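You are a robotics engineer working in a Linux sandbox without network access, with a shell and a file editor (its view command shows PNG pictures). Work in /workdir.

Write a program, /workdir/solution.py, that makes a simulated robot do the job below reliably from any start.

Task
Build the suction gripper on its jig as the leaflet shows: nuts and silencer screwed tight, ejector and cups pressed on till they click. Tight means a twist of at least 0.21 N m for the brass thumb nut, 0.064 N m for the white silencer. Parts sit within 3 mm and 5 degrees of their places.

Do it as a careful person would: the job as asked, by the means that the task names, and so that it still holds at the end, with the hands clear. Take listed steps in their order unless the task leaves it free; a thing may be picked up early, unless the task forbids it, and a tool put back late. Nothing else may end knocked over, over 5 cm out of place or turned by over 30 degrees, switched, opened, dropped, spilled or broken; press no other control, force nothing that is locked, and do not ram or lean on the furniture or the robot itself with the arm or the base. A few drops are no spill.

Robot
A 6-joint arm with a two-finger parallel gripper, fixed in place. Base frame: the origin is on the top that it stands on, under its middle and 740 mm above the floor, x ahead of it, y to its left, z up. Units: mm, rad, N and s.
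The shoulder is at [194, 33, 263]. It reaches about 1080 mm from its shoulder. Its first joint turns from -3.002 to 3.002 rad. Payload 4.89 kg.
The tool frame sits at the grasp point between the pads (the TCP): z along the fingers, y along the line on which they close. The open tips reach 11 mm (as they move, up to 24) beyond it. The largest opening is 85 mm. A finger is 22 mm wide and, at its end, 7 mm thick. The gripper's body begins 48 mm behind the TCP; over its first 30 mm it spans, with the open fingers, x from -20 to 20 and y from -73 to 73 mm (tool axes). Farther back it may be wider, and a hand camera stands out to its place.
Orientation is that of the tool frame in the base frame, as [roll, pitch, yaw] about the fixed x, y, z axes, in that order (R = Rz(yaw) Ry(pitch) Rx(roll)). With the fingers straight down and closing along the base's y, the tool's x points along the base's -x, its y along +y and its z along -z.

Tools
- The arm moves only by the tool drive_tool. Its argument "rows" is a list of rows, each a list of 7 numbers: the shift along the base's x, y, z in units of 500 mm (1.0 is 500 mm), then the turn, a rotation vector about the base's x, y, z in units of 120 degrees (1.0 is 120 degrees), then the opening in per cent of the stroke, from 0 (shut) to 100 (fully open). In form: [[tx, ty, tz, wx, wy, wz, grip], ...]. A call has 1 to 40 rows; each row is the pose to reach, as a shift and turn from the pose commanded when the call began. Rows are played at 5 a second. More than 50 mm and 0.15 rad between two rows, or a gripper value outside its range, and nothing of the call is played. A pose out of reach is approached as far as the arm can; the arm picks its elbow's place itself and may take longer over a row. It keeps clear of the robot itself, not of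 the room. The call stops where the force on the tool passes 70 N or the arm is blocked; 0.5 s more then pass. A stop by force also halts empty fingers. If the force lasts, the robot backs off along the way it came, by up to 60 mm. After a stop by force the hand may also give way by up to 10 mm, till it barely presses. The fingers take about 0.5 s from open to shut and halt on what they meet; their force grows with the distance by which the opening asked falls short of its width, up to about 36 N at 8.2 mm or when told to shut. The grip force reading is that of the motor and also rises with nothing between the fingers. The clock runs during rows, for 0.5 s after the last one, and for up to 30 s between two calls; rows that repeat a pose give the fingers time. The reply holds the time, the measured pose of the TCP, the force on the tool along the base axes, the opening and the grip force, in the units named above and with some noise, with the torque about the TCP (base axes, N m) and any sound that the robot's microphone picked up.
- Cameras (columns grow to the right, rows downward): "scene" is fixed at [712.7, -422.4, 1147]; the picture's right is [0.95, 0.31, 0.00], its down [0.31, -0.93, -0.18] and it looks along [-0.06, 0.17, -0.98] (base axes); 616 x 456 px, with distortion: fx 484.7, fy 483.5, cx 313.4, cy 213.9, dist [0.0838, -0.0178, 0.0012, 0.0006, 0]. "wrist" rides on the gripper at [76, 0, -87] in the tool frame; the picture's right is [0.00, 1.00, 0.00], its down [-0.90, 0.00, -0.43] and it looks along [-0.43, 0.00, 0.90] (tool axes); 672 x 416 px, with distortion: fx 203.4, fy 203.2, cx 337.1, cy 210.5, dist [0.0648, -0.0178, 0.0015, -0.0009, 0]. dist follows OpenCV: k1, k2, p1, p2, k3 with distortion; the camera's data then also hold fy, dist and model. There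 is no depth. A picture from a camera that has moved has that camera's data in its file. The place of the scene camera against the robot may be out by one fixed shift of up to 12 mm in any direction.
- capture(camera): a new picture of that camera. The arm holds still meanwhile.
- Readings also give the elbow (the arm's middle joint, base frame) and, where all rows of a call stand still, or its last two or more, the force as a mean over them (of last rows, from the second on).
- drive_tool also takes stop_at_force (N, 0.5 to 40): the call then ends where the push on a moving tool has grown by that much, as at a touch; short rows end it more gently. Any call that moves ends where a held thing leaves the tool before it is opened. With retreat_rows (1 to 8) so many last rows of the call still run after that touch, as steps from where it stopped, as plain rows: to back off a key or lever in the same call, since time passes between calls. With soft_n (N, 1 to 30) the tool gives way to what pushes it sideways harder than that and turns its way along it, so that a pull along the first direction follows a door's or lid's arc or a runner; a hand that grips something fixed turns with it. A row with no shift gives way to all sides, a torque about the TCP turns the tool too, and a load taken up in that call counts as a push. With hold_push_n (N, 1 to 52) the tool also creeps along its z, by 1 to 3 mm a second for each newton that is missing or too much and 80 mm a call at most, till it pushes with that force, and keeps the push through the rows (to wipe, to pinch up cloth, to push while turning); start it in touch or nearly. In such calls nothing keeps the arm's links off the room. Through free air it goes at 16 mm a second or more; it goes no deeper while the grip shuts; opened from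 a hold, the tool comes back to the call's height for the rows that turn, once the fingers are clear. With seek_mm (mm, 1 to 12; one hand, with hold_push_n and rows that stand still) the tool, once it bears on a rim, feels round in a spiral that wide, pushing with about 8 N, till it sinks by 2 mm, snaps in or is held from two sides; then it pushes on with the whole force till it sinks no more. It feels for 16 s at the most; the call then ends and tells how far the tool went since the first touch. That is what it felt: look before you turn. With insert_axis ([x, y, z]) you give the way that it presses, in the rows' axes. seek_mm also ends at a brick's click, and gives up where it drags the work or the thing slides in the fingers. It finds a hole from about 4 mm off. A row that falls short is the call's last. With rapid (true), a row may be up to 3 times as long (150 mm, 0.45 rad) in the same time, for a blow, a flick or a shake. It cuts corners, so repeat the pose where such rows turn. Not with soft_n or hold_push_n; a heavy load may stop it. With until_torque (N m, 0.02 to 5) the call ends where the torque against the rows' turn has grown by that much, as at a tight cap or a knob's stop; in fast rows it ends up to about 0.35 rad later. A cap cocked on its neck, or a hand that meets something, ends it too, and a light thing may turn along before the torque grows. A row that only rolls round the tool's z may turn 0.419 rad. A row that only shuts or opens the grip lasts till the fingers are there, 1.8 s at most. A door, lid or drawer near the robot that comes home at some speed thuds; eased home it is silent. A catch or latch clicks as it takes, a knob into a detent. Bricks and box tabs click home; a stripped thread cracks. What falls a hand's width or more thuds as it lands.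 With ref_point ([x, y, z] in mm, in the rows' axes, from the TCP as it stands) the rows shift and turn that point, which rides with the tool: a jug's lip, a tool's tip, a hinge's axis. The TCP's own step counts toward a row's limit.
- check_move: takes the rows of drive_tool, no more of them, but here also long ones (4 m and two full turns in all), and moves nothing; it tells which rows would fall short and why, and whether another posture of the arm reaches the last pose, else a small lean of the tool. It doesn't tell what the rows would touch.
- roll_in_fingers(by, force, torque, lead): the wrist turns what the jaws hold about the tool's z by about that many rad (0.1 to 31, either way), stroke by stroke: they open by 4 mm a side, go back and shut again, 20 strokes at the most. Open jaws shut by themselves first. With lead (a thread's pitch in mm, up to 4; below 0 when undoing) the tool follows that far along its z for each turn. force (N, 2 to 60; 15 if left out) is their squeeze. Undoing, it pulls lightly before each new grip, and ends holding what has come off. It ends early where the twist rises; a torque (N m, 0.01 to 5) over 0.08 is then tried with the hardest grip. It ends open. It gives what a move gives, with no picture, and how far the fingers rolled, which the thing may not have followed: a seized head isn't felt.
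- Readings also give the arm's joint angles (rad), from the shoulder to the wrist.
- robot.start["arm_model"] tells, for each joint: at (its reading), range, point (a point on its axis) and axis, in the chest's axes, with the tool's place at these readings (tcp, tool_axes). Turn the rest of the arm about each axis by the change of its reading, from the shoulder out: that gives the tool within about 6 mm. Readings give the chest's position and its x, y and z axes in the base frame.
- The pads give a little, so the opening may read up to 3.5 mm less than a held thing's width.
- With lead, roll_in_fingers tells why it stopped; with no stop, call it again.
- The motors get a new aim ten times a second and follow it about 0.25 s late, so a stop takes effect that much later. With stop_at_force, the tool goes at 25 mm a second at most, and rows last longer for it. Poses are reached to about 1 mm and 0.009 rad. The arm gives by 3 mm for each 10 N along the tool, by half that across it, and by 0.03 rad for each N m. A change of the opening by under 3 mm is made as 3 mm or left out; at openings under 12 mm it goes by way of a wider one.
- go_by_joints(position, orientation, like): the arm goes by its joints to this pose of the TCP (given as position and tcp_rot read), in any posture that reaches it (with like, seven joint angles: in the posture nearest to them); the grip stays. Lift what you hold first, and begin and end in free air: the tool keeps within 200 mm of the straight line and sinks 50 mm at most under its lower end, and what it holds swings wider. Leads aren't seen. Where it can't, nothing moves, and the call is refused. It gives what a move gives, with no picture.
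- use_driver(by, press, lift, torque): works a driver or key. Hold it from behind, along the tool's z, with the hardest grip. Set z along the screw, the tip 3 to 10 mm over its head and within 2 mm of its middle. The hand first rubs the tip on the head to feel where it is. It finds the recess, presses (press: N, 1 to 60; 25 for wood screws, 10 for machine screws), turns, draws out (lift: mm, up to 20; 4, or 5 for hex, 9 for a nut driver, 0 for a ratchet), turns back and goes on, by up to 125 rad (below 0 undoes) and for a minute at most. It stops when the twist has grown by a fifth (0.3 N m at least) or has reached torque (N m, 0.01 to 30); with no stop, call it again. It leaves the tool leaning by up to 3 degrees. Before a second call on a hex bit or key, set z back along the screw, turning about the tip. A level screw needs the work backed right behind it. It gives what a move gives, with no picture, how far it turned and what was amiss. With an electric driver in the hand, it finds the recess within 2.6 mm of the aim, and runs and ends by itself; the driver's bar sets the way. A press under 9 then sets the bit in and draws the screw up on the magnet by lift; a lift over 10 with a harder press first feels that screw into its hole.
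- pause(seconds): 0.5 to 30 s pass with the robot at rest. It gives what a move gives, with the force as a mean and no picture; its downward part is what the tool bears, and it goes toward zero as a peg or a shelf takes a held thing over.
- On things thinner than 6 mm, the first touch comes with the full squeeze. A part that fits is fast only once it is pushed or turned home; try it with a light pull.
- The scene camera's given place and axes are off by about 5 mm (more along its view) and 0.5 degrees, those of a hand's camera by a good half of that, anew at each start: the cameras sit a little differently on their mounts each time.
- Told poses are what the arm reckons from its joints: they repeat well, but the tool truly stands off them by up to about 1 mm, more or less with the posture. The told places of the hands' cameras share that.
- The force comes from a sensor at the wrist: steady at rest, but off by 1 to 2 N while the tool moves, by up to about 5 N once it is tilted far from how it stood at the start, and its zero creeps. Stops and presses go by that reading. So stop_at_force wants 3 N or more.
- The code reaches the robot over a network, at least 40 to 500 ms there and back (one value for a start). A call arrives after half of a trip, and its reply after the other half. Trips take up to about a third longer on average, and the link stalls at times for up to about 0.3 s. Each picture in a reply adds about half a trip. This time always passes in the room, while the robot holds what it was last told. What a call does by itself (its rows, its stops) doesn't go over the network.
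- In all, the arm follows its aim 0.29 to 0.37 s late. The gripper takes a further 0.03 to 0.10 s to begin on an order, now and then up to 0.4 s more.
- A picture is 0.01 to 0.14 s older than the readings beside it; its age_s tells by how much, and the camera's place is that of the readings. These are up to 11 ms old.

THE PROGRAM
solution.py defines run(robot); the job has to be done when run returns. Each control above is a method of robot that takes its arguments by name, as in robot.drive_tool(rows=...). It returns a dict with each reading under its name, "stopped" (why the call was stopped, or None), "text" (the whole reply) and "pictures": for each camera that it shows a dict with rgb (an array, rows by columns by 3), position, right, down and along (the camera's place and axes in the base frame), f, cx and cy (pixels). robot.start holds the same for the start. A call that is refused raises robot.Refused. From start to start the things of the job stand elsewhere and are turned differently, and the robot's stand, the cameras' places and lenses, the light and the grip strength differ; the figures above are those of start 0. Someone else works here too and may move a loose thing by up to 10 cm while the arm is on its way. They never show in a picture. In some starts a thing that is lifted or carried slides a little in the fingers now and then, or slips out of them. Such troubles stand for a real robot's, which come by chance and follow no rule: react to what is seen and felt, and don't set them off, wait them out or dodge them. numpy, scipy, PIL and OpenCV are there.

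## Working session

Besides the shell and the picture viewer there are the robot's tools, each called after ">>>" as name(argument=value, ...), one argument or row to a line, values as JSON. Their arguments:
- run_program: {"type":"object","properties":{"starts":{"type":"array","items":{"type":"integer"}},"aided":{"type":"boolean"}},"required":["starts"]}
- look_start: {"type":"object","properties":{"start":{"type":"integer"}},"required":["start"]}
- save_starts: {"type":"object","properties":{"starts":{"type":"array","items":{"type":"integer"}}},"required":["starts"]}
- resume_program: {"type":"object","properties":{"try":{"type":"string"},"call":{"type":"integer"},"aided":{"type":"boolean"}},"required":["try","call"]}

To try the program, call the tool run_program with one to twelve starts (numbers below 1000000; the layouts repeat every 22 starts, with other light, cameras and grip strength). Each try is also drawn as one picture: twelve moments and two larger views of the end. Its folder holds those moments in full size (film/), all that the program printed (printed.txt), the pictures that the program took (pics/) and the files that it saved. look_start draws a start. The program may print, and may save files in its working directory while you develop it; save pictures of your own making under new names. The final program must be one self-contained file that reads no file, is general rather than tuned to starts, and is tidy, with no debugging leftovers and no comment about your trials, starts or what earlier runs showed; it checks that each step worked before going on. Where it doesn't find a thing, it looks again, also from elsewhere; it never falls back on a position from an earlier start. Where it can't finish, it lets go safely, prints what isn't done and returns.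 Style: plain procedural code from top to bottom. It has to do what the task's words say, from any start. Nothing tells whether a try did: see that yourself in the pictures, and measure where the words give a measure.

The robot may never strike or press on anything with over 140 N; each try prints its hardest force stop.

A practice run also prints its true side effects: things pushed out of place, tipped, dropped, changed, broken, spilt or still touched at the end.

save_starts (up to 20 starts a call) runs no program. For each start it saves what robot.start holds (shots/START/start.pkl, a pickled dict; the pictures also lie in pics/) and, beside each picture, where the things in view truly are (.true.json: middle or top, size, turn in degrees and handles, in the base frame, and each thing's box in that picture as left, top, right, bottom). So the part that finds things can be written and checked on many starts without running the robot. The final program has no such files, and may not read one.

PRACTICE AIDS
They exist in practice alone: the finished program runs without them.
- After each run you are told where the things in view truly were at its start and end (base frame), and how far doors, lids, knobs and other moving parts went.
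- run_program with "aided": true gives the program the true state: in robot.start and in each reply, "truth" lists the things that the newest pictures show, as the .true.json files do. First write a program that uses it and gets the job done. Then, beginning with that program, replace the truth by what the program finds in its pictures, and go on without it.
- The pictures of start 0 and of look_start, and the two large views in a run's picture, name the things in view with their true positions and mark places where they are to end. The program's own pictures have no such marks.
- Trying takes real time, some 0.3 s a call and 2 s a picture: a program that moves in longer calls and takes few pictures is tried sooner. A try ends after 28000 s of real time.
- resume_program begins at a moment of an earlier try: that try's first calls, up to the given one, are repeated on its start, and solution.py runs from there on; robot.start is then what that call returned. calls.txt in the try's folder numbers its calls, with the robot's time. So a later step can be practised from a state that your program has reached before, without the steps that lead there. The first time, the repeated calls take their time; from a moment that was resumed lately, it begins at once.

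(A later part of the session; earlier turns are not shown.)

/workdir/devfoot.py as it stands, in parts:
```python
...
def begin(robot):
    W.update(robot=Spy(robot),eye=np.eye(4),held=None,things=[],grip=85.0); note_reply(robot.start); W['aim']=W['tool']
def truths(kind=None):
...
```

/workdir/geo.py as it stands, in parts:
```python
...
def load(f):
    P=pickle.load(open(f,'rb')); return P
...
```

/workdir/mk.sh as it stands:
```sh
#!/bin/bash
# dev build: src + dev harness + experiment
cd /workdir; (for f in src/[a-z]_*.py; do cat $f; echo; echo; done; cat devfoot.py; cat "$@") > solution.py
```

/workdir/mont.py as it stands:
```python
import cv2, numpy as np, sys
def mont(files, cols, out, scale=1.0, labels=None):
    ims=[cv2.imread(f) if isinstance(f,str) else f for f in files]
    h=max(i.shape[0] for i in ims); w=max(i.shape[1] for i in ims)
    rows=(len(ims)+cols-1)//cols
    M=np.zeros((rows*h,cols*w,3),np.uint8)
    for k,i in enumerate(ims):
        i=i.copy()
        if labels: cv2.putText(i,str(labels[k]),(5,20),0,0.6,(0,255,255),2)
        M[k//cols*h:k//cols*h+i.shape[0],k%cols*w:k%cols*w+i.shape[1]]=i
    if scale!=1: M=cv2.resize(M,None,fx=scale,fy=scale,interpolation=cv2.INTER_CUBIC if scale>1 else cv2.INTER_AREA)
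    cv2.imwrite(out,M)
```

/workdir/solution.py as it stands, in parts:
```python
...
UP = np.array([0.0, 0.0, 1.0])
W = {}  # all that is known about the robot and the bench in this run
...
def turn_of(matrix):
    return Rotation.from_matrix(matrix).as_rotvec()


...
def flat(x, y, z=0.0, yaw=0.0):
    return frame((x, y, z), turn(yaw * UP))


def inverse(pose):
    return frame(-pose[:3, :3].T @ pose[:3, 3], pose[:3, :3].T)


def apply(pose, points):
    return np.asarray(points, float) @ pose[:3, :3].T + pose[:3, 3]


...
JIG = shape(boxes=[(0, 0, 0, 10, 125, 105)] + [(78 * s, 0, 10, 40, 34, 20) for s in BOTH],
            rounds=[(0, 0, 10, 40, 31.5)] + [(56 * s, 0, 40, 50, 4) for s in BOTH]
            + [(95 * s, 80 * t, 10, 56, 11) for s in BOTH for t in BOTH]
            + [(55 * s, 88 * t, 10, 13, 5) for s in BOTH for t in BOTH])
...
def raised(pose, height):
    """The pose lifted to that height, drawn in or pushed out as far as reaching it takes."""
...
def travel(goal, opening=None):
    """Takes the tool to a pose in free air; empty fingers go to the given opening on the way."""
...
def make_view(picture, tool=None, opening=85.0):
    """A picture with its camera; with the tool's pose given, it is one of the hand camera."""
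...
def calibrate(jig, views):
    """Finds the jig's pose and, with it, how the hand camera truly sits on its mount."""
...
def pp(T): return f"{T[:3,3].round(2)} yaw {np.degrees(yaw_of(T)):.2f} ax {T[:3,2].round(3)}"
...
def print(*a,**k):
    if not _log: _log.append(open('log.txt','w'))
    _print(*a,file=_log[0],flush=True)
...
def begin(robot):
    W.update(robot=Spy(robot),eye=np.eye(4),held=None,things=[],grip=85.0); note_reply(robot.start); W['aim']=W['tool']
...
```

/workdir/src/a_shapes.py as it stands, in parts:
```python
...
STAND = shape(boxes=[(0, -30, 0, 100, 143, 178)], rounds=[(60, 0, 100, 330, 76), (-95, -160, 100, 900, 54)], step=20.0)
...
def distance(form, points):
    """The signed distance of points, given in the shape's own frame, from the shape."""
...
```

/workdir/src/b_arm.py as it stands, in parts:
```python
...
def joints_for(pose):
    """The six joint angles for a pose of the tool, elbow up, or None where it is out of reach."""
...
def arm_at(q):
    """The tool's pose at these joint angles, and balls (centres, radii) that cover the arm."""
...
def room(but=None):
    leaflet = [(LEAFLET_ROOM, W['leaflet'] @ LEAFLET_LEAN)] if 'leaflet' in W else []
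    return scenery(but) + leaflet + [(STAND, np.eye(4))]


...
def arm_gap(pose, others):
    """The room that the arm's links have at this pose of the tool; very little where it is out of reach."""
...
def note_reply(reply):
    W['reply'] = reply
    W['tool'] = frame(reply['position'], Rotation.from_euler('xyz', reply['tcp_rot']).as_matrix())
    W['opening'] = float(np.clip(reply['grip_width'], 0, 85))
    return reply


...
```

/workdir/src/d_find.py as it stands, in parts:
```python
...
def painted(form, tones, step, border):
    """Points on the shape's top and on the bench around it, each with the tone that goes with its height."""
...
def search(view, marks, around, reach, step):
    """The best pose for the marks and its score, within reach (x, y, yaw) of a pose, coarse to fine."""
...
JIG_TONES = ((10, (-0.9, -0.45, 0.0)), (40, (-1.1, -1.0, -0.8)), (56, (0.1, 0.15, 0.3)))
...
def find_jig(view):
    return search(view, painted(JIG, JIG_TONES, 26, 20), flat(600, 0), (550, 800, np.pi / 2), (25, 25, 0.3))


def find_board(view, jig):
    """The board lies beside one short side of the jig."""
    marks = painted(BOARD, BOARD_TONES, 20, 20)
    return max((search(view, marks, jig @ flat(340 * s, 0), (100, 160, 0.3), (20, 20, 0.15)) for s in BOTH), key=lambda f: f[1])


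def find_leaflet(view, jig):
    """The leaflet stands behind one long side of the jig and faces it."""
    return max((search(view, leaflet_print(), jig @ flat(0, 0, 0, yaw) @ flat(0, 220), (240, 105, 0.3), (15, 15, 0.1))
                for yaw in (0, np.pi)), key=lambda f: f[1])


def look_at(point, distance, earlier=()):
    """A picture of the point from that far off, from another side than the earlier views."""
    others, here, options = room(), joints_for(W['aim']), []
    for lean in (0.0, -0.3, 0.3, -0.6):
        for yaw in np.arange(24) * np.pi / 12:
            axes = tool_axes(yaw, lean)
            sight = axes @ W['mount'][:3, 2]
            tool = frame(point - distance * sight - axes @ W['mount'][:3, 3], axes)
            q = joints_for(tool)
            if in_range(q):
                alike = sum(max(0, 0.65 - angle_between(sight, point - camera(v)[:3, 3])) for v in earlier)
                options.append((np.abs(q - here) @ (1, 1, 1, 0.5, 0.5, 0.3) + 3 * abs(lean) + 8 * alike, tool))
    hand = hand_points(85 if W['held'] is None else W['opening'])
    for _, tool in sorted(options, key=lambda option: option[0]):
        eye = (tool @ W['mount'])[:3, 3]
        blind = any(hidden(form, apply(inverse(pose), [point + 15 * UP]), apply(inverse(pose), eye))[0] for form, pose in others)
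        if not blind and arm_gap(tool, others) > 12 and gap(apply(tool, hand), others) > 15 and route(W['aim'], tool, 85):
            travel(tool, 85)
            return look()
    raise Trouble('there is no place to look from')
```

>>> run_program(
  starts=[0,1,7,9,12,15,18,20,24,32,35,36],
  aided=true,
)

```text
start 0: the program crashed; ended at 2 s after 1 calls; force stops 0; side effects: none; picture: runs/022_start0/film.png
truly, at the start (base frame, mm): gripper spine middle [269.0, -267.0, 20.0], turned 6.0 degrees; black cup rail middle [411.0, -86.0, 23.0], turned 155.0 degrees; yellow buffer sleeve middle [903.0, -221.0, 19.0], turned 70.0 degrees; yellow buffer sleeve middle [1065.0, -18.0, 11.0], turned 21.0 degrees; black cup rail middle [311.0, -90.0, 23.0], turned 4.0 degrees; yellow buffer sleeve middle [789.0, -69.0, 19.0], turned -149.0 degrees; yellow buffer sleeve middle [874.0, -284.0, 11.0], turned 61.0 degrees; brass thumb nut middle [706.0, 6.0, 10.0], turned -165.0 degrees; blue suction cup middle [528.0, 35.0, 17.0], turned 173.0 degrees; blue suction cup middle [934.0, 45.0, 17.0], turned 80.0 degrees; brass thumb nut middle [814.0, 26.0, 8.0], turned 91.0 degrees; blue suction cup middle [830.0, -143.0, 25.0], turned 153.0 degrees; blue suction cup middle [688.0, -287.0, 17.0], turned 25.0 degrees; red vacuum ejector middle [197.0, -116.0, 13.0], turned 25.0 degrees; white silencer middle [857.0, -7.0, 11.0], turned 122.0 degrees
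truly, at the end (base frame, mm): gripper spine middle [269.0, -267.0, 20.0], turned 6.0 degrees; black cup rail middle [411.0, -86.0, 23.0], turned 155.0 degrees; yellow buffer sleeve middle [903.0, -221.0, 19.0], turned 70.0 degrees; yellow buffer sleeve middle [1065.0, -18.0, 11.0], turned 21.0 degrees; black cup rail middle [311.0, -90.0, 23.0], turned 4.0 degrees; yellow buffer sleeve middle [789.0, -69.0, 19.0], turned -149.0 degrees; yellow buffer sleeve middle [874.0, -284.0, 11.0], turned 61.0 degrees; brass thumb nut middle [706.0, 6.0, 10.0], turned -165.0 degrees; blue suction cup middle [528.0, 35.0, 17.0], turned 173.0 degrees; blue suction cup middle [934.0, 45.0, 17.0], turned 80.0 degrees; brass thumb nut middle [814.0, 26.0, 8.0], turned 91.0 degrees; blue suction cup middle [830.0, -143.0, 25.0], turned 153.0 degrees; blue suction cup middle [688.0, -287.0, 17.0], turned 25.0 degrees; red vacuum ejector middle [197.0, -116.0, 13.0], turned 25.0 degrees; white silencer middle [857.0, -7.0, 11.0], turned 122.0 degrees
Traceback (most recent call last):
  File "solution.py", line 778, in run
    v=look_at(jig[:3,3],540)
  File "solution.py", line 664, in look_at
    raise Trouble('there is no place to look from')
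<run_path>.Trouble: there is no place to look from

start 1: the program crashed; ended at 2 s after 1 calls; force stops 0; side effects: none; picture: runs/022_start1/film.png
truly, at the start (base frame, mm): gripper spine middle [258.0, -500.0, 20.0], turned -179.0 degrees; black cup rail middle [339.0, -270.0, 23.0], turned -43.0 degrees; yellow buffer sleeve middle [483.0, -402.0, 21.0], turned -8.0 degrees; yellow buffer sleeve middle [451.0, -203.0, 11.0], turned 21.0 degrees; black cup rail middle [198.0, -290.0, 23.0], turned -5.0 degrees; yellow buffer sleeve middle [993.0, -466.0, 11.0], turned 135.0 degrees; yellow buffer sleeve middle [685.0, -234.0, 11.0], turned 65.0 degrees; brass thumb nut middle [419.0, -401.0, 18.0], turned 118.0 degrees; blue suction cup middle [678.0, -299.0, 25.0], turned -34.0 degrees; blue suction cup middle [849.0, -225.0, 17.0], turned -77.0 degrees; brass thumb nut middle [784.0, -554.0, 8.0], turned -131.0 degrees; blue suction cup middle [989.0, -287.0, 17.0], turned 144.0 degrees; blue suction cup middle [780.0, -385.0, 25.0], turned -32.0 degrees; red vacuum ejector middle [479.0, -561.0, 13.0], turned 3.0 degrees; white silencer middle [768.0, -253.0, 11.0], turned -29.0 degrees; leaflet middle [472.0, -41.0, 133.0], turned -5.0 degrees
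truly, at the end (base frame, mm): gripper spine middle [258.0, -500.0, 20.0], turned -179.0 degrees; black cup rail middle [339.0, -270.0, 23.0], turned -43.0 degrees; yellow buffer sleeve middle [483.0, -402.0, 21.0], turned -8.0 degrees; yellow buffer sleeve middle [451.0, -203.0, 11.0], turned 21.0 degrees; black cup rail middle [198.0, -290.0, 23.0], turned -5.0 degrees; yellow buffer sleeve middle [993.0, -466.0, 11.0], turned 135.0 degrees; yellow buffer sleeve middle [685.0, -234.0, 11.0], turned 65.0 degrees; brass thumb nut middle [419.0, -401.0, 18.0], turned 118.0 degrees; blue suction cup middle [678.0, -299.0, 25.0], turned -34.0 degrees; blue suction cup middle [849.0, -225.0, 17.0], turned -77.0 degrees; brass thumb nut middle [784.0, -554.0, 8.0], turned -131.0 degrees; blue suction cup middle [989.0, -287.0, 17.0], turned 144.0 degrees; blue suction cup middle [780.0, -385.0, 25.0], turned -32.0 degrees; red vacuum ejector middle [479.0, -561.0, 13.0], turned 3.0 degrees; white silencer middle [768.0, -253.0, 11.0], turned -29.0 degrees; leaflet middle [472.0, -41.0, 133.0], turned -5.0 degrees
Traceback (most recent call last):
  File "solution.py", line 778, in run
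    v=look_at(jig[:3,3],540)
  File "solution.py", line 664, in look_at
    raise Trouble('there is no place to look from')
<run_path>.Trouble: there is no place to look from

start 7: the program crashed; ended at 2 s after 1 calls; force stops 0; side effects: none; picture: runs/022_start7/film.png
truly, at the start (base frame, mm): gripper spine middle [366.0, -319.0, 20.0], turned -7.0 degrees; black cup rail middle [406.0, -109.0, 23.0], turned -161.0 degrees; yellow buffer sleeve middle [814.0, -347.0, 11.0], turned -67.0 degrees; yellow buffer sleeve middle [878.0, -367.0, 11.0], turned 130.0 degrees; black cup rail middle [308.0, -128.0, 23.0], turned 8.0 degrees; yellow buffer sleeve middle [680.0, -354.0, 11.0], turned 92.0 degrees; yellow buffer sleeve middle [752.0, -254.0, 10.0], turned 105.0 degrees; brass thumb nut middle [626.0, -311.0, 8.0], turned 137.0 degrees; blue suction cup middle [764.0, -207.0, 24.0], turned 61.0 degrees; blue suction cup middle [823.0, -19.0, 17.0], turned -47.0 degrees; brass thumb nut middle [886.0, -155.0, 16.0], turned 145.0 degrees; blue suction cup middle [654.0, -116.0, 27.0], turned -113.0 degrees; blue suction cup middle [1008.0, -255.0, 25.0], turned 56.0 degrees; red vacuum ejector middle [204.0, -85.0, 13.0], turned 25.0 degrees; white silencer middle [1079.0, 4.0, 11.0], turned 58.0 degrees
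truly, at the end (base frame, mm): gripper spine middle [366.0, -319.0, 20.0], turned -7.0 degrees; black cup rail middle [406.0, -109.0, 23.0], turned -161.0 degrees; yellow buffer sleeve middle [814.0, -347.0, 11.0], turned -67.0 degrees; yellow buffer sleeve middle [878.0, -367.0, 11.0], turned 130.0 degrees; black cup rail middle [308.0, -128.0, 23.0], turned 8.0 degrees; yellow buffer sleeve middle [680.0, -354.0, 11.0], turned 92.0 degrees; yellow buffer sleeve middle [752.0, -254.0, 10.0], turned 105.0 degrees; brass thumb nut middle [626.0, -311.0, 8.0], turned 137.0 degrees; blue suction cup middle [764.0, -207.0, 24.0], turned 61.0 degrees; blue suction cup middle [823.0, -19.0, 17.0], turned -47.0 degrees; brass thumb nut middle [886.0, -155.0, 16.0], turned 145.0 degrees; blue suction cup middle [654.0, -116.0, 27.0], turned -113.0 degrees; blue suction cup middle [1008.0, -255.0, 25.0], turned 56.0 degrees; red vacuum ejector middle [204.0, -85.0, 13.0], turned 25.0 degrees; white silencer middle [1079.0, 4.0, 11.0], turned 58.0 degrees
Traceback (most recent call last):
  File "solution.py", line 778, in run
    v=look_at(jig[:3,3],540)
  File "solution.py", line 664, in look_at
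    raise Trouble('there is no place to look from')
<run_path>.Trouble: there is no place to look from

start 9: the program crashed; ended at 2 s after 1 calls; force stops 0; side effects: none; picture: runs/022_start9/film.png
truly, at the start (base frame, mm): gripper spine middle [179.0, -518.0, 20.0], turned -6.0 degrees; black cup rail middle [314.0, -293.0, 23.0], turned -19.0 degrees; yellow buffer sleeve middle [564.0, -508.0, 11.0], turned 56.0 degrees; yellow buffer sleeve middle [1039.0, -354.0, 11.0], turned 33.0 degrees; black cup rail middle [208.0, -323.0, 23.0], turned -2.0 degrees; yellow buffer sleeve middle [899.0, -549.0, 11.0], turned 121.0 degrees; yellow buffer sleeve middle [580.0, -410.0, 21.0], turned 166.0 degrees; brass thumb nut middle [646.0, -279.0, 8.0], turned 3.0 degrees; blue suction cup middle [651.0, -552.0, 17.0], turned -79.0 degrees; blue suction cup middle [758.0, -226.0, 17.0], turned 34.0 degrees; brass thumb nut middle [832.0, -347.0, 16.0], turned 172.0 degrees; blue suction cup middle [920.0, -400.0, 25.0], turned -53.0 degrees; blue suction cup middle [639.0, -464.0, 17.0], turned -54.0 degrees; red vacuum ejector middle [127.0, -446.0, 13.0], turned 14.0 degrees; white silencer middle [532.0, -405.0, 21.0], turned 126.0 degrees
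truly, at the end (base frame, mm): gripper spine middle [179.0, -518.0, 20.0], turned -6.0 degrees; black cup rail middle [314.0, -293.0, 23.0], turned -19.0 degrees; yellow buffer sleeve middle [564.0, -508.0, 11.0], turned 56.0 degrees; yellow buffer sleeve middle [1039.0, -354.0, 11.0], turned 33.0 degrees; black cup rail middle [208.0, -323.0, 23.0], turned -2.0 degrees; yellow buffer sleeve middle [899.0, -549.0, 11.0], turned 121.0 degrees; yellow buffer sleeve middle [580.0, -410.0, 21.0], turned 166.0 degrees; brass thumb nut middle [646.0, -279.0, 8.0], turned 3.0 degrees; blue suction cup middle [651.0, -552.0, 17.0], turned -79.0 degrees; blue suction cup middle [758.0, -226.0, 17.0], turned 34.0 degrees; brass thumb nut middle [832.0, -347.0, 16.0], turned 172.0 degrees; blue suction cup middle [920.0, -400.0, 25.0], turned -53.0 degrees; blue suction cup middle [639.0, -464.0, 17.0], turned -54.0 degrees; red vacuum ejector middle [127.0, -446.0, 13.0], turned 14.0 degrees; white silencer middle [532.0, -405.0, 21.0], turned 126.0 degrees
Traceback (most recent call last):
  File "solution.py", line 778, in run
    v=look_at(jig[:3,3],540)
  File "solution.py", line 664, in look_at
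    raise Trouble('there is no place to look from')
<run_path>.Trouble: there is no place to look from

start 12: the program crashed; ended at 2 s after 1 calls; force stops 0; side effects: none; picture: runs/022_start12/film.png
truly, at the start (base frame, mm): gripper spine middle [208.0, -485.0, 20.0], turned -10.0 degrees; black cup rail middle [271.0, -317.0, 23.0], turned 0.0 degrees; yellow buffer sleeve middle [877.0, -344.0, 19.0], turned -43.0 degrees; yellow buffer sleeve middle [639.0, -515.0, 11.0], turned -54.0 degrees; black cup rail middle [201.0, -241.0, 23.0], turned 0.0 degrees; yellow buffer sleeve middle [843.0, -173.0, 11.0], turned 47.0 degrees; yellow buffer sleeve middle [493.0, -459.0, 11.0], turned 175.0 degrees; brass thumb nut middle [404.0, -251.0, 18.0], turned -123.0 degrees; blue suction cup middle [644.0, -407.0, 25.0], turned 93.0 degrees; blue suction cup middle [858.0, -415.0, 25.0], turned -110.0 degrees; brass thumb nut middle [390.0, -465.0, 8.0], turned -55.0 degrees; blue suction cup middle [581.0, -453.0, 17.0], turned -98.0 degrees; blue suction cup middle [649.0, -210.0, 17.0], turned -85.0 degrees; red vacuum ejector middle [38.0, -238.0, 13.0], turned -38.0 degrees; white silencer middle [501.0, -518.0, 11.0], turned -32.0 degrees; leaflet middle [463.0, -44.0, 133.0], turned -7.0 degrees
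truly, at the end (base frame, mm): gripper spine middle [208.0, -485.0, 20.0], turned -10.0 degrees; black cup rail middle [271.0, -317.0, 23.0], turned 0.0 degrees; yellow buffer sleeve middle [877.0, -344.0, 19.0], turned -43.0 degrees; yellow buffer sleeve middle [639.0, -515.0, 11.0], turned -54.0 degrees; black cup rail middle [201.0, -241.0, 23.0], turned 0.0 degrees; yellow buffer sleeve middle [843.0, -173.0, 11.0], turned 47.0 degrees; yellow buffer sleeve middle [493.0, -459.0, 11.0], turned 175.0 degrees; brass thumb nut middle [404.0, -251.0, 18.0], turned -123.0 degrees; blue suction cup middle [644.0, -407.0, 25.0], turned 93.0 degrees; blue suction cup middle [858.0, -415.0, 25.0], turned -110.0 degrees; brass thumb nut middle [390.0, -465.0, 8.0], turned -55.0 degrees; blue suction cup middle [581.0, -453.0, 17.0], turned -98.0 degrees; blue suction cup middle [649.0, -210.0, 17.0], turned -85.0 degrees; red vacuum ejector middle [38.0, -238.0, 13.0], turned -38.0 degrees; white silencer middle [501.0, -518.0, 11.0], turned -32.0 degrees; leaflet middle [463.0, -44.0, 133.0], turned -7.0 degrees
Traceback (most recent call last):
  File "solution.py", line 778, in run
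    v=look_at(jig[:3,3],540)
  File "solution.py", line 664, in look_at
    raise Trouble('there is no place to look from')
<run_path>.Trouble: there is no place to look from

start 15: the program crashed; ended at 2 s after 1 calls; force stops 0; side effects: none; picture: runs/022_start15/film.png
truly, at the start (base frame, mm): gripper spine middle [334.0, 150.0, 20.0], turned 34.0 degrees; black cup rail middle [139.0, 339.0, 23.0], turned 49.0 degrees; yellow buffer sleeve middle [311.0, 425.0, 21.0], turned -73.0 degrees; yellow buffer sleeve middle [679.0, 473.0, 11.0], turned 56.0 degrees; black cup rail middle [125.0, 241.0, 23.0], turned 42.0 degrees; yellow buffer sleeve middle [547.0, 638.0, 19.0], turned -10.0 degrees; yellow buffer sleeve middle [552.0, 775.0, 11.0], turned -87.0 degrees; brass thumb nut middle [453.0, 689.0, 8.0], turned 14.0 degrees; blue suction cup middle [834.0, 632.0, 17.0], turned -121.0 degrees; blue suction cup middle [404.0, 518.0, 27.0], turned -99.0 degrees; brass thumb nut middle [530.0, 587.0, 16.0], turned 81.0 degrees; blue suction cup middle [750.0, 544.0, 17.0], turned 75.0 degrees; blue suction cup middle [330.0, 603.0, 17.0], turned 142.0 degrees; red vacuum ejector middle [40.0, 177.0, 13.0], turned 41.0 degrees; white silencer middle [598.0, 592.0, 19.0], turned 35.0 degrees; leaflet middle [185.0, 714.0, 133.0], turned 43.0 degrees
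truly, at the end (base frame, mm): gripper spine middle [334.0, 150.0, 20.0], turned 34.0 degrees; black cup rail middle [139.0, 339.0, 23.0], turned 49.0 degrees; yellow buffer sleeve middle [311.0, 425.0, 21.0], turned -73.0 degrees; yellow buffer sleeve middle [679.0, 473.0, 11.0], turned 56.0 degrees; black cup rail middle [125.0, 241.0, 23.0], turned 42.0 degrees; yellow buffer sleeve middle [547.0, 638.0, 19.0], turned -10.0 degrees; yellow buffer sleeve middle [552.0, 775.0, 11.0], turned -87.0 degrees; brass thumb nut middle [453.0, 689.0, 8.0], turned 14.0 degrees; blue suction cup middle [834.0, 632.0, 17.0], turned -121.0 degrees; blue suction cup middle [404.0, 518.0, 27.0], turned -99.0 degrees; brass thumb nut middle [530.0, 587.0, 16.0], turned 81.0 degrees; blue suction cup middle [750.0, 544.0, 17.0], turned 75.0 degrees; blue suction cup middle [330.0, 603.0, 17.0], turned 142.0 degrees; red vacuum ejector middle [40.0, 177.0, 13.0], turned 41.0 degrees; white silencer middle [598.0, 592.0, 19.0], turned 35.0 degrees
Traceback (most recent call last):
  File "solution.py", line 778, in run
    v=look_at(jig[:3,3],540)
  File "solution.py", line 664, in look_at
    raise Trouble('there is no place to look from')
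<run_path>.Trouble: there is no place to look from

start 18: the program crashed; ended at 2 s after 1 calls; force stops 0; side effects: none; picture: runs/022_start18/film.png
truly, at the start (base frame, mm): gripper spine middle [253.0, -233.0, 20.0], turned 9.0 degrees; black cup rail middle [375.0, -53.0, 23.0], turned -6.0 degrees; yellow buffer sleeve middle [899.0, -272.0, 11.0], turned 132.0 degrees; yellow buffer sleeve middle [688.0, -7.0, 11.0], turned 21.0 degrees; black cup rail middle [579.0, -237.0, 23.0], turned 92.0 degrees; yellow buffer sleeve middle [961.0, -268.0, 11.0], turned -98.0 degrees; yellow buffer sleeve middle [772.0, -265.0, 11.0], turned -2.0 degrees; brass thumb nut middle [812.0, 107.0, 8.0], turned -154.0 degrees; blue suction cup middle [900.0, -108.0, 25.0], turned 34.0 degrees; blue suction cup middle [749.0, 82.0, 17.0], turned 167.0 degrees; brass thumb nut middle [720.0, -269.0, 8.0], turned -155.0 degrees; blue suction cup middle [695.0, -153.0, 17.0], turned 45.0 degrees; blue suction cup middle [858.0, -275.0, 17.0], turned -167.0 degrees; red vacuum ejector middle [307.0, -116.0, 13.0], turned -91.0 degrees; white silencer middle [979.0, -190.0, 19.0], turned -15.0 degrees; leaflet middle [478.0, 194.0, 133.0], turned -6.0 degrees
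truly, at the end (base frame, mm): gripper spine middle [253.0, -233.0, 20.0], turned 9.0 degrees; black cup rail middle [375.0, -53.0, 23.0], turned -6.0 degrees; yellow buffer sleeve middle [899.0, -272.0, 11.0], turned 132.0 degrees; yellow buffer sleeve middle [688.0, -7.0, 11.0], turned 21.0 degrees; black cup rail middle [579.0, -237.0, 23.0], turned 92.0 degrees; yellow buffer sleeve middle [961.0, -268.0, 11.0], turned -98.0 degrees; yellow buffer sleeve middle [772.0, -265.0, 11.0], turned -2.0 degrees; brass thumb nut middle [812.0, 107.0, 8.0], turned -154.0 degrees; blue suction cup middle [900.0, -108.0, 25.0], turned 34.0 degrees; blue suction cup middle [749.0, 82.0, 17.0], turned 167.0 degrees; brass thumb nut middle [720.0, -269.0, 8.0], turned -155.0 degrees; blue suction cup middle [695.0, -153.0, 17.0], turned 45.0 degrees; blue suction cup middle [858.0, -275.0, 17.0], turned -167.0 degrees; red vacuum ejector middle [307.0, -116.0, 13.0], turned -91.0 degrees; white silencer middle [979.0, -190.0, 19.0], turned -15.0 degrees; leaflet middle [478.0, 194.0, 133.0], turned -6.0 degrees
Traceback (most recent call last):
  File "solution.py", line 778, in run
    v=look_at(jig[:3,3],540)
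  File "solution.py", line 664, in look_at
    raise Trouble('there is no place to look from')
<run_path>.Trouble: there is no place to look from

start 20: the program crashed; ended at 2 s after 1 calls; force stops 0; side effects: none; picture: runs/022_start20/film.png
truly, at the start (base frame, mm): gripper spine middle [412.0, -296.0, 20.0], turned 51.0 degrees; black cup rail middle [368.0, -44.0, 23.0], turned -133.0 degrees; yellow buffer sleeve middle [641.0, 369.0, 11.0], turned -36.0 degrees; yellow buffer sleeve middle [985.0, 336.0, 11.0], turned -142.0 degrees; black cup rail middle [291.0, -152.0, 23.0], turned 24.0 degrees; yellow buffer sleeve middle [756.0, 133.0, 19.0], turned 113.0 degrees; yellow buffer sleeve middle [791.0, 319.0, 19.0], turned 139.0 degrees; brass thumb nut middle [577.0, -146.0, 8.0], turned -78.0 degrees; blue suction cup middle [782.0, 1.0, 17.0], turned -62.0 degrees; blue suction cup middle [616.0, -53.0, 17.0], turned -62.0 degrees; brass thumb nut middle [899.0, 130.0, 8.0], turned 150.0 degrees; blue suction cup middle [529.0, 96.0, 27.0], turned -97.0 degrees; blue suction cup middle [711.0, 216.0, 25.0], turned -105.0 degrees; red vacuum ejector middle [490.0, -310.0, 13.0], turned 47.0 degrees; white silencer middle [848.0, 32.0, 11.0], turned -80.0 degrees; leaflet middle [352.0, 299.0, 133.0], turned 47.0 degrees
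truly, at the end (base frame, mm): gripper spine middle [412.0, -296.0, 20.0], turned 51.0 degrees; black cup rail middle [368.0, -44.0, 23.0], turned -133.0 degrees; yellow buffer sleeve middle [641.0, 369.0, 11.0], turned -36.0 degrees; yellow buffer sleeve middle [985.0, 336.0, 11.0], turned -142.0 degrees; black cup rail middle [291.0, -152.0, 23.0], turned 24.0 degrees; yellow buffer sleeve middle [756.0, 133.0, 19.0], turned 113.0 degrees; yellow buffer sleeve middle [791.0, 319.0, 19.0], turned 139.0 degrees; brass thumb nut middle [577.0, -146.0, 8.0], turned -78.0 degrees; blue suction cup middle [782.0, 1.0, 17.0], turned -62.0 degrees; blue suction cup middle [616.0, -53.0, 17.0], turned -62.0 degrees; brass thumb nut middle [899.0, 130.0, 8.0], turned 150.0 degrees; blue suction cup middle [529.0, 96.0, 27.0], turned -97.0 degrees; blue suction cup middle [711.0, 216.0, 25.0], turned -105.0 degrees; red vacuum ejector middle [490.0, -310.0, 13.0], turned 47.0 degrees; white silencer middle [848.0, 32.0, 11.0], turned -80.0 degrees; leaflet middle [352.0, 299.0, 133.0], turned 47.0 degrees
Traceback (most recent call last):
  File "solution.py", line 778, in run
    v=look_at(jig[:3,3],540)
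  File "solution.py", line 664, in look_at
    raise Trouble('there is no place to look from')
<run_path>.Trouble: there is no place to look from

start 24: the program crashed; ended at 2 s after 1 calls; force stops 0; side effects: none; picture: runs/022_start24/film.png
truly, at the start (base frame, mm): gripper spine middle [493.0, -191.0, 20.0], turned -163.0 degrees; black cup rail middle [463.0, -5.0, 23.0], turned 7.0 degrees; yellow buffer sleeve middle [684.0, 123.0, 11.0], turned -174.0 degrees; yellow buffer sleeve middle [883.0, -4.0, 19.0], turned 28.0 degrees; black cup rail middle [319.0, 70.0, 23.0], turned -3.0 degrees; yellow buffer sleeve middle [1017.0, -71.0, 19.0], turned 53.0 degrees; yellow buffer sleeve middle [821.0, -201.0, 11.0], turned 94.0 degrees; brass thumb nut middle [919.0, -167.0, 12.0], turned -17.0 degrees; blue suction cup middle [1086.0, -194.0, 17.0], turned 85.0 degrees; blue suction cup middle [799.0, -141.0, 17.0], turned -96.0 degrees; brass thumb nut middle [977.0, -200.0, 8.0], turned 39.0 degrees; blue suction cup middle [690.0, -195.0, 17.0], turned 74.0 degrees; blue suction cup middle [937.0, 109.0, 17.0], turned 98.0 degrees; red vacuum ejector middle [376.0, -30.0, 13.0], turned 96.0 degrees; white silencer middle [708.0, -76.0, 21.0], turned 96.0 degrees; leaflet middle [639.0, 298.0, 133.0], turned -3.0 degrees
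truly, at the end (base frame, mm): gripper spine middle [493.0, -191.0, 20.0], turned -163.0 degrees; black cup rail middle [463.0, -5.0, 23.0], turned 7.0 degrees; yellow buffer sleeve middle [684.0, 123.0, 11.0], turned -174.0 degrees; yellow buffer sleeve middle [883.0, -4.0, 19.0], turned 28.0 degrees; black cup rail middle [319.0, 70.0, 23.0], turned -3.0 degrees; yellow buffer sleeve middle [1017.0, -71.0, 19.0], turned 53.0 degrees; yellow buffer sleeve middle [821.0, -201.0, 11.0], turned 94.0 degrees; brass thumb nut middle [919.0, -167.0, 12.0], turned -17.0 degrees; blue suction cup middle [1086.0, -194.0, 17.0], turned 85.0 degrees; blue suction cup middle [799.0, -141.0, 17.0], turned -96.0 degrees; brass thumb nut middle [977.0, -200.0, 8.0], turned 39.0 degrees; blue suction cup middle [690.0, -195.0, 17.0], turned 74.0 degrees; blue suction cup middle [937.0, 109.0, 17.0], turned 98.0 degrees; red vacuum ejector middle [376.0, -30.0, 13.0], turned 96.0 degrees; white silencer middle [708.0, -76.0, 21.0], turned 96.0 degrees; leaflet middle [639.0, 298.0, 133.0], turned -3.0 degrees
Traceback (most recent call last):
  File "solution.py", line 778, in run
    v=look_at(jig[:3,3],540)
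  File "solution.py", line 664, in look_at
    raise Trouble('there is no place to look from')
<run_path>.Trouble: there is no place to look from

start 32: the program crashed; ended at 2 s after 1 calls; force stops 0; side effects: none; picture: runs/022_start32/film.png
truly, at the start (base frame, mm): gripper spine middle [351.0, -221.0, 20.0], turned 4.0 degrees; black cup rail middle [425.0, 31.0, 23.0], turned -14.0 degrees; yellow buffer sleeve middle [444.0, -163.0, 10.0], turned -82.0 degrees; yellow buffer sleeve middle [726.0, -243.0, 11.0], turned -69.0 degrees; black cup rail middle [338.0, -5.0, 23.0], turned 5.0 degrees; yellow buffer sleeve middle [1085.0, -124.0, 10.0], turned 97.0 degrees; yellow buffer sleeve middle [948.0, -4.0, 19.0], turned 147.0 degrees; brass thumb nut middle [743.0, 84.0, 8.0], turned 163.0 degrees; blue suction cup middle [806.0, -250.0, 17.0], turned -165.0 degrees; blue suction cup middle [978.0, -91.0, 25.0], turned 95.0 degrees; brass thumb nut middle [629.0, -209.0, 8.0], turned 169.0 degrees; blue suction cup middle [956.0, 114.0, 17.0], turned 42.0 degrees; blue suction cup middle [913.0, -245.0, 17.0], turned 19.0 degrees; red vacuum ejector middle [235.0, -69.0, 13.0], turned -26.0 degrees; white silencer middle [690.0, -98.0, 21.0], turned -150.0 degrees
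truly, at the end (base frame, mm): gripper spine middle [351.0, -221.0, 20.0], turned 4.0 degrees; black cup rail middle [425.0, 31.0, 23.0], turned -14.0 degrees; yellow buffer sleeve middle [444.0, -163.0, 10.0], turned -82.0 degrees; yellow buffer sleeve middle [726.0, -243.0, 11.0], turned -69.0 degrees; black cup rail middle [338.0, -5.0, 23.0], turned 5.0 degrees; yellow buffer sleeve middle [1085.0, -124.0, 10.0], turned 97.0 degrees; yellow buffer sleeve middle [948.0, -4.0, 19.0], turned 147.0 degrees; brass thumb nut middle [743.0, 84.0, 8.0], turned 163.0 degrees; blue suction cup middle [806.0, -250.0, 17.0], turned -165.0 degrees; blue suction cup middle [978.0, -91.0, 25.0], turned 95.0 degrees; brass thumb nut middle [629.0, -209.0, 8.0], turned 169.0 degrees; blue suction cup middle [956.0, 114.0, 17.0], turned 42.0 degrees; blue suction cup middle [913.0, -245.0, 17.0], turned 19.0 degrees; red vacuum ejector middle [235.0, -69.0, 13.0], turned -26.0 degrees; white silencer middle [690.0, -98.0, 21.0], turned -150.0 degrees
Traceback (most recent call last):
  File "solution.py", line 778, in run
    v=look_at(jig[:3,3],540)
  File "solution.py", line 664, in look_at
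    raise Trouble('there is no place to look from')
<run_path>.Trouble: there is no place to look from

start 35: the program crashed; ended at 3 s after 1 calls; force stops 0; side effects: none; picture: runs/022_start35/film.png
truly, at the start (base frame, mm): gripper spine middle [381.0, -267.0, 20.0], turned -17.0 degrees; black cup rail middle [456.0, -51.0, 23.0], turned -2.0 degrees; yellow buffer sleeve middle [614.0, -319.0, 11.0], turned -19.0 degrees; yellow buffer sleeve middle [723.0, -70.0, 21.0], turned -116.0 degrees; black cup rail middle [366.0, -70.0, 23.0], turned 171.0 degrees; yellow buffer sleeve middle [928.0, -304.0, 11.0], turned -177.0 degrees; yellow buffer sleeve middle [723.0, -154.0, 21.0], turned 28.0 degrees; brass thumb nut middle [869.0, -306.0, 8.0], turned 84.0 degrees; blue suction cup middle [826.0, -105.0, 25.0], turned 128.0 degrees; blue suction cup middle [703.0, -295.0, 17.0], turned 136.0 degrees; brass thumb nut middle [1077.0, -216.0, 16.0], turned -98.0 degrees; blue suction cup middle [934.0, -4.0, 17.0], turned -31.0 degrees; blue suction cup middle [818.0, 39.0, 17.0], turned 41.0 degrees; red vacuum ejector middle [277.0, -115.0, 13.0], turned -14.0 degrees; white silencer middle [1101.0, -132.0, 12.0], turned 80.0 degrees
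truly, at the end (base frame, mm): gripper spine middle [381.0, -267.0, 20.0], turned -17.0 degrees; black cup rail middle [456.0, -51.0, 23.0], turned -2.0 degrees; yellow buffer sleeve middle [614.0, -319.0, 11.0], turned -19.0 degrees; yellow buffer sleeve middle [723.0, -70.0, 21.0], turned -116.0 degrees; black cup rail middle [366.0, -70.0, 23.0], turned 171.0 degrees; yellow buffer sleeve middle [928.0, -304.0, 11.0], turned -177.0 degrees; yellow buffer sleeve middle [723.0, -154.0, 21.0], turned 28.0 degrees; brass thumb nut middle [869.0, -306.0, 8.0], turned 84.0 degrees; blue suction cup middle [826.0, -105.0, 25.0], turned 128.0 degrees; blue suction cup middle [703.0, -295.0, 17.0], turned 136.0 degrees; brass thumb nut middle [1077.0, -216.0, 16.0], turned -98.0 degrees; blue suction cup middle [934.0, -4.0, 17.0], turned -31.0 degrees; blue suction cup middle [818.0, 39.0, 17.0], turned 41.0 degrees; red vacuum ejector middle [277.0, -115.0, 13.0], turned -14.0 degrees; white silencer middle [1101.0, -132.0, 12.0], turned 80.0 degrees
Traceback (most recent call last):
  File "solution.py", line 778, in run
    v=look_at(jig[:3,3],540)
  File "solution.py", line 664, in look_at
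    raise Trouble('there is no place to look from')
<run_path>.Trouble: there is no place to look from

start 36: the program crashed; ended at 2 s after 1 calls; force stops 0; side effects: none; picture: runs/022_start36/film.png
truly, at the start (base frame, mm): gripper spine middle [238.0, -536.0, 20.0], turned 1.0 degrees; black cup rail middle [306.0, -295.0, 23.0], turned -15.0 degrees; yellow buffer sleeve middle [805.0, -355.0, 19.0], turned 43.0 degrees; yellow buffer sleeve middle [892.0, -405.0, 19.0], turned -150.0 degrees; black cup rail middle [207.0, -347.0, 23.0], turned -2.0 degrees; yellow buffer sleeve middle [649.0, -344.0, 10.0], turned 88.0 degrees; yellow buffer sleeve middle [754.0, -211.0, 11.0], turned -150.0 degrees; brass thumb nut middle [743.0, -518.0, 12.0], turned -18.0 degrees; blue suction cup middle [852.0, -484.0, 25.0], turned -72.0 degrees; blue suction cup middle [484.0, -311.0, 27.0], turned -17.0 degrees; brass thumb nut middle [828.0, -555.0, 8.0], turned 113.0 degrees; blue suction cup middle [555.0, -543.0, 17.0], turned -177.0 degrees; blue suction cup middle [637.0, -422.0, 17.0], turned -132.0 degrees; red vacuum ejector middle [134.0, -299.0, 13.0], turned -13.0 degrees; white silencer middle [859.0, -272.0, 11.0], turned -54.0 degrees; leaflet middle [573.0, -52.0, 133.0], turned 4.0 degrees
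truly, at the end (base frame, mm): gripper spine middle [238.0, -536.0, 20.0], turned 1.0 degrees; black cup rail middle [306.0, -295.0, 23.0], turned -15.0 degrees; yellow buffer sleeve middle [805.0, -355.0, 19.0], turned 43.0 degrees; yellow buffer sleeve middle [892.0, -405.0, 19.0], turned -150.0 degrees; black cup rail middle [207.0, -347.0, 23.0], turned -2.0 degrees; yellow buffer sleeve middle [649.0, -344.0, 10.0], turned 88.0 degrees; yellow buffer sleeve middle [754.0, -211.0, 11.0], turned -150.0 degrees; brass thumb nut middle [743.0, -518.0, 12.0], turned -18.0 degrees; blue suction cup middle [852.0, -484.0, 25.0], turned -72.0 degrees; blue suction cup middle [484.0, -311.0, 27.0], turned -17.0 degrees; brass thumb nut middle [828.0, -555.0, 8.0], turned 113.0 degrees; blue suction cup middle [555.0, -543.0, 17.0], turned -177.0 degrees; blue suction cup middle [637.0, -422.0, 17.0], turned -132.0 degrees; red vacuum ejector middle [134.0, -299.0, 13.0], turned -13.0 degrees; white silencer middle [859.0, -272.0, 11.0], turned -54.0 degrees; leaflet middle [573.0, -52.0, 133.0], turned 4.0 degrees
Traceback (most recent call last):
  File "solution.py", line 778, in run
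    v=look_at(jig[:3,3],540)
  File "solution.py", line 664, in look_at
    raise Trouble('there is no place to look from')
<run_path>.Trouble: there is no place to look from
```

```bash
cd /workdir; python3 - <<'E'
s=open('src/d_find.py').read()
s=s.replace("[point + 15 * UP]","[point * (1, 1, 0) + 60 * UP]")
open('src/d_find.py','w').write(s)
E
cat > mock0.py <<'E'
import pickle,sys,numpy as np,os,runpy
from scipy.spatial.transform import Rotation as Rot
G=runpy.run_path('solution.py'); os.makedirs('/tmp/m',exist_ok=True); os.chdir('/tmp/m')
class R:
    Refused=Exception
    def __init__(s,n):
        s.start=pickle.load(open(f'/workdir/shots/{n}/start.pkl','rb')); s.p=np.array(s.start['position']); s.R=Rot.from_euler('xyz',s.start['tcp_rot']).as_matrix()
        P=s.start['pictures']['wrist']; s.m=s.R.T@np.stack([P['position']-s.p,P['right'],P['down'],P['along']],1)
    def drive_tool(s,rows,**k):
        s.p=s.p+500*np.array(rows[-1][:3]); s.R=Rot.from_rotvec(np.radians(120)*np.array(rows[-1][3:6])).as_matrix()@s.R
        return dict(s.start,position=s.p.round(1),tcp_rot=Rot.from_matrix(s.R).as_euler('xyz'),text='')
    def capture(s,camera):
        a=s.R@s.m; print(s.p.round(),s.R[:,2].round(1),s.R[:,0].round(1)); return {'pictures':{'wrist':dict(s.start['pictures']['wrist'],position=s.p+a[:,0],right=a[:,1],down=a[:,2],along=a[:,3])}}
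for n in map(int,sys.argv[1:]): print('==',n); G['run'](R(n))
E
cat > x7.py <<'E'
def run(robot):
    begin(robot); W['mount']=inverse(W['tool'])@make_view(robot.start['pictures']['wrist'])['told']
    scene=make_view(robot.start['pictures']['scene'])
    jig,s=find_jig(scene); print('jig',pp(jig),s); W['jig']=jig
    travel(raised(W['aim'],400))
    v=look_at(jig[:3,3],540)
    if os.getcwd()=='/tmp/m': v=scene
    jig,s=search(v,painted(JIG, JIG_TONES, 13, 20),jig,(40,40,0.2),(10,10,0.07)); print('jig',pp(jig),s); W['jig']=jig
    b,s=find_board(v,jig); print('board',pp(inverse(jig)@b),s); W['board']=b
    l,s=max((find_leaflet(u,jig) for u in (v,scene)),key=lambda f:f[1]); print('leaflet',pp(l),s); W['leaflet']=l
    if (inverse(jig)@b)[0,3]<0: jig=W['jig']=jig@flat(0,0,0,np.pi)
    views=[]
    for _ in range(3): views.append(look_at(apply(jig,(0,0,35)),230,views))
    if v is not scene: W['jig'],s=calibrate(W['jig'],views); print(pp(W['jig']),s,W['eye'][:3,3],turn_of(W['eye'][:3,:3]))
    for x,y,d in ((-280,-130,330),(-280,80,330),(0,0,330),(300,-100,330),(300,100,330),(480,0,330),(300,0,200),(150,-150,200),(-270,-150,200)):
        try: look_at(apply(W['jig'],(x,y,0)),d)
        except Trouble as e: print(e,x,y)
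E
./mk.sh x7.py; time python3 mock0.py 1 9 12 | head -50
```

```text
== 1
[ 573. -231.  400.] [ 0. -0. -1.] [ 0.5  0.9 -0. ]
[ 506. -345.  155.] [-0. -0. -1.] [ 0.7  0.7 -0. ]
[ 471. -350.  155.] [ 0.  0. -1.] [-0.9  0.5 -0. ]
[ 485. -382.  155.] [-0.  0. -1.] [-0.3 -1.  -0. ]
[ 363. -409.  137.] [-0.5 -0.3 -0.8] [ 0.7  0.4 -0.6]
[ 330. -253.  182.] [-0.3 -0.1 -1. ] [ 0.9  0.2 -0.3]
[ 473. -297.  211.] [-0.  0. -1.] [-0.3  1.   0. ]
[ 760. -399.  211.] [-0.  0. -1.] [-0.5  0.9  0. ]
[ 835. -209.  211.] [ 0.  0. -1.] [0.7 0.7 0. ]
[ 882. -264.  182.] [ 0.2 -0.2 -1. ] [-0.7  0.7 -0.3]
[ 786. -347.   93.] [-0.  0. -1.] [-0.5  0.9  0. ]
[ 641. -499.   93.] [-0.  0. -1.] [-0.3  1.   0. ]
== 9Traceback (most recent call last):
  File "/workdir/mock0.py", line 14, in <module>
    for n in map(int,sys.argv[1:]): print('==',n); G['run'](R(n))
                                                   ~~~~~~~~^^^^^^
  File "solution.py", line 777, in run
    travel(raised(W['aim'],400))
    ~~~~~~^^^^^^^^^^^^^^^^^^^^^^
  File "solution.py", line 406, in travel
    raise Trouble('there is no clear way for the arm')
<run_path>.Trouble: there is no clear way for the arm

real	0m4.657s
user	0m4.585s
sys	0m0.303s
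```

```bash
cd /workdir; cat > t8.py <<'E'
from dv import *
st=pickle.load(open('shots/9/start.pkl','rb')); note_reply(st); W.update(things=[],held=None,aim=W['tool'])
print(joints_for(W['tool']),st['joint angles'],arm_gap(W['tool'],room()),arm_gap(raised(W['tool'],400),room()))
_,c,r=arm_at(joints_for(W['tool'])); print((distance(STAND,c)-r).round())
E
python3 t8.py; cat /tmp/m/log.txt | tail -3
```

```text
[-1.61  0.27  1.67  1.95  1.57 -1.6 ] [-1.606, 0.274, 0.0, 1.674, 1.95, 1.571, -1.606] 40.0 40.0
[ 10.  10.  11.  14.  26.  45.  67.  91. 117. 143. 169. 192. 191. 189. 187. 186. -38.  -9.  20.  50.  85. 119. 154. 190.  68.  62.  60.  64.  72.  84. 100. 118. 138.
 160. 182. 206. 230. 255. 243. 256. 270. 287. 305. 324. 315. 336. 359. 381. 405. 406. 406. 406.]
   #37 capture wrist
there is no place to look from -270 -150
jig [ 500. -350.    0.] yaw -0.24 ax [0. 0. 1.] 0.6381230712781736
```

```bash
cd /workdir; sed -i "s/    W.update(robot=Spy(robot),eye/    W.clear(); W.update(robot=Spy(robot),eye/" devfoot.py; sed -i 's/^    travel(raised(W\[.aim.\],400))/    travel(raised(W["aim"],400))/; s/        except Trouble as e: print(e,x,y)/        except Trouble as e: print(e,x,y)/' x7.py; ./mk.sh x7.py; time python3 mock0.py 0 7 9 12 15 18 20 24 32 35 36 2>&1 | grep -c '\['; grep -c 'no place' /tmp/m/log.txt;  python3 mock0.py 0 7 9 12 15 18 20 24 32 35 36 2>&1 | grep -A8 Trace
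```

```text
140
3
real	0m54.192s
user	0m52.555s
sys	0m2.118s
```

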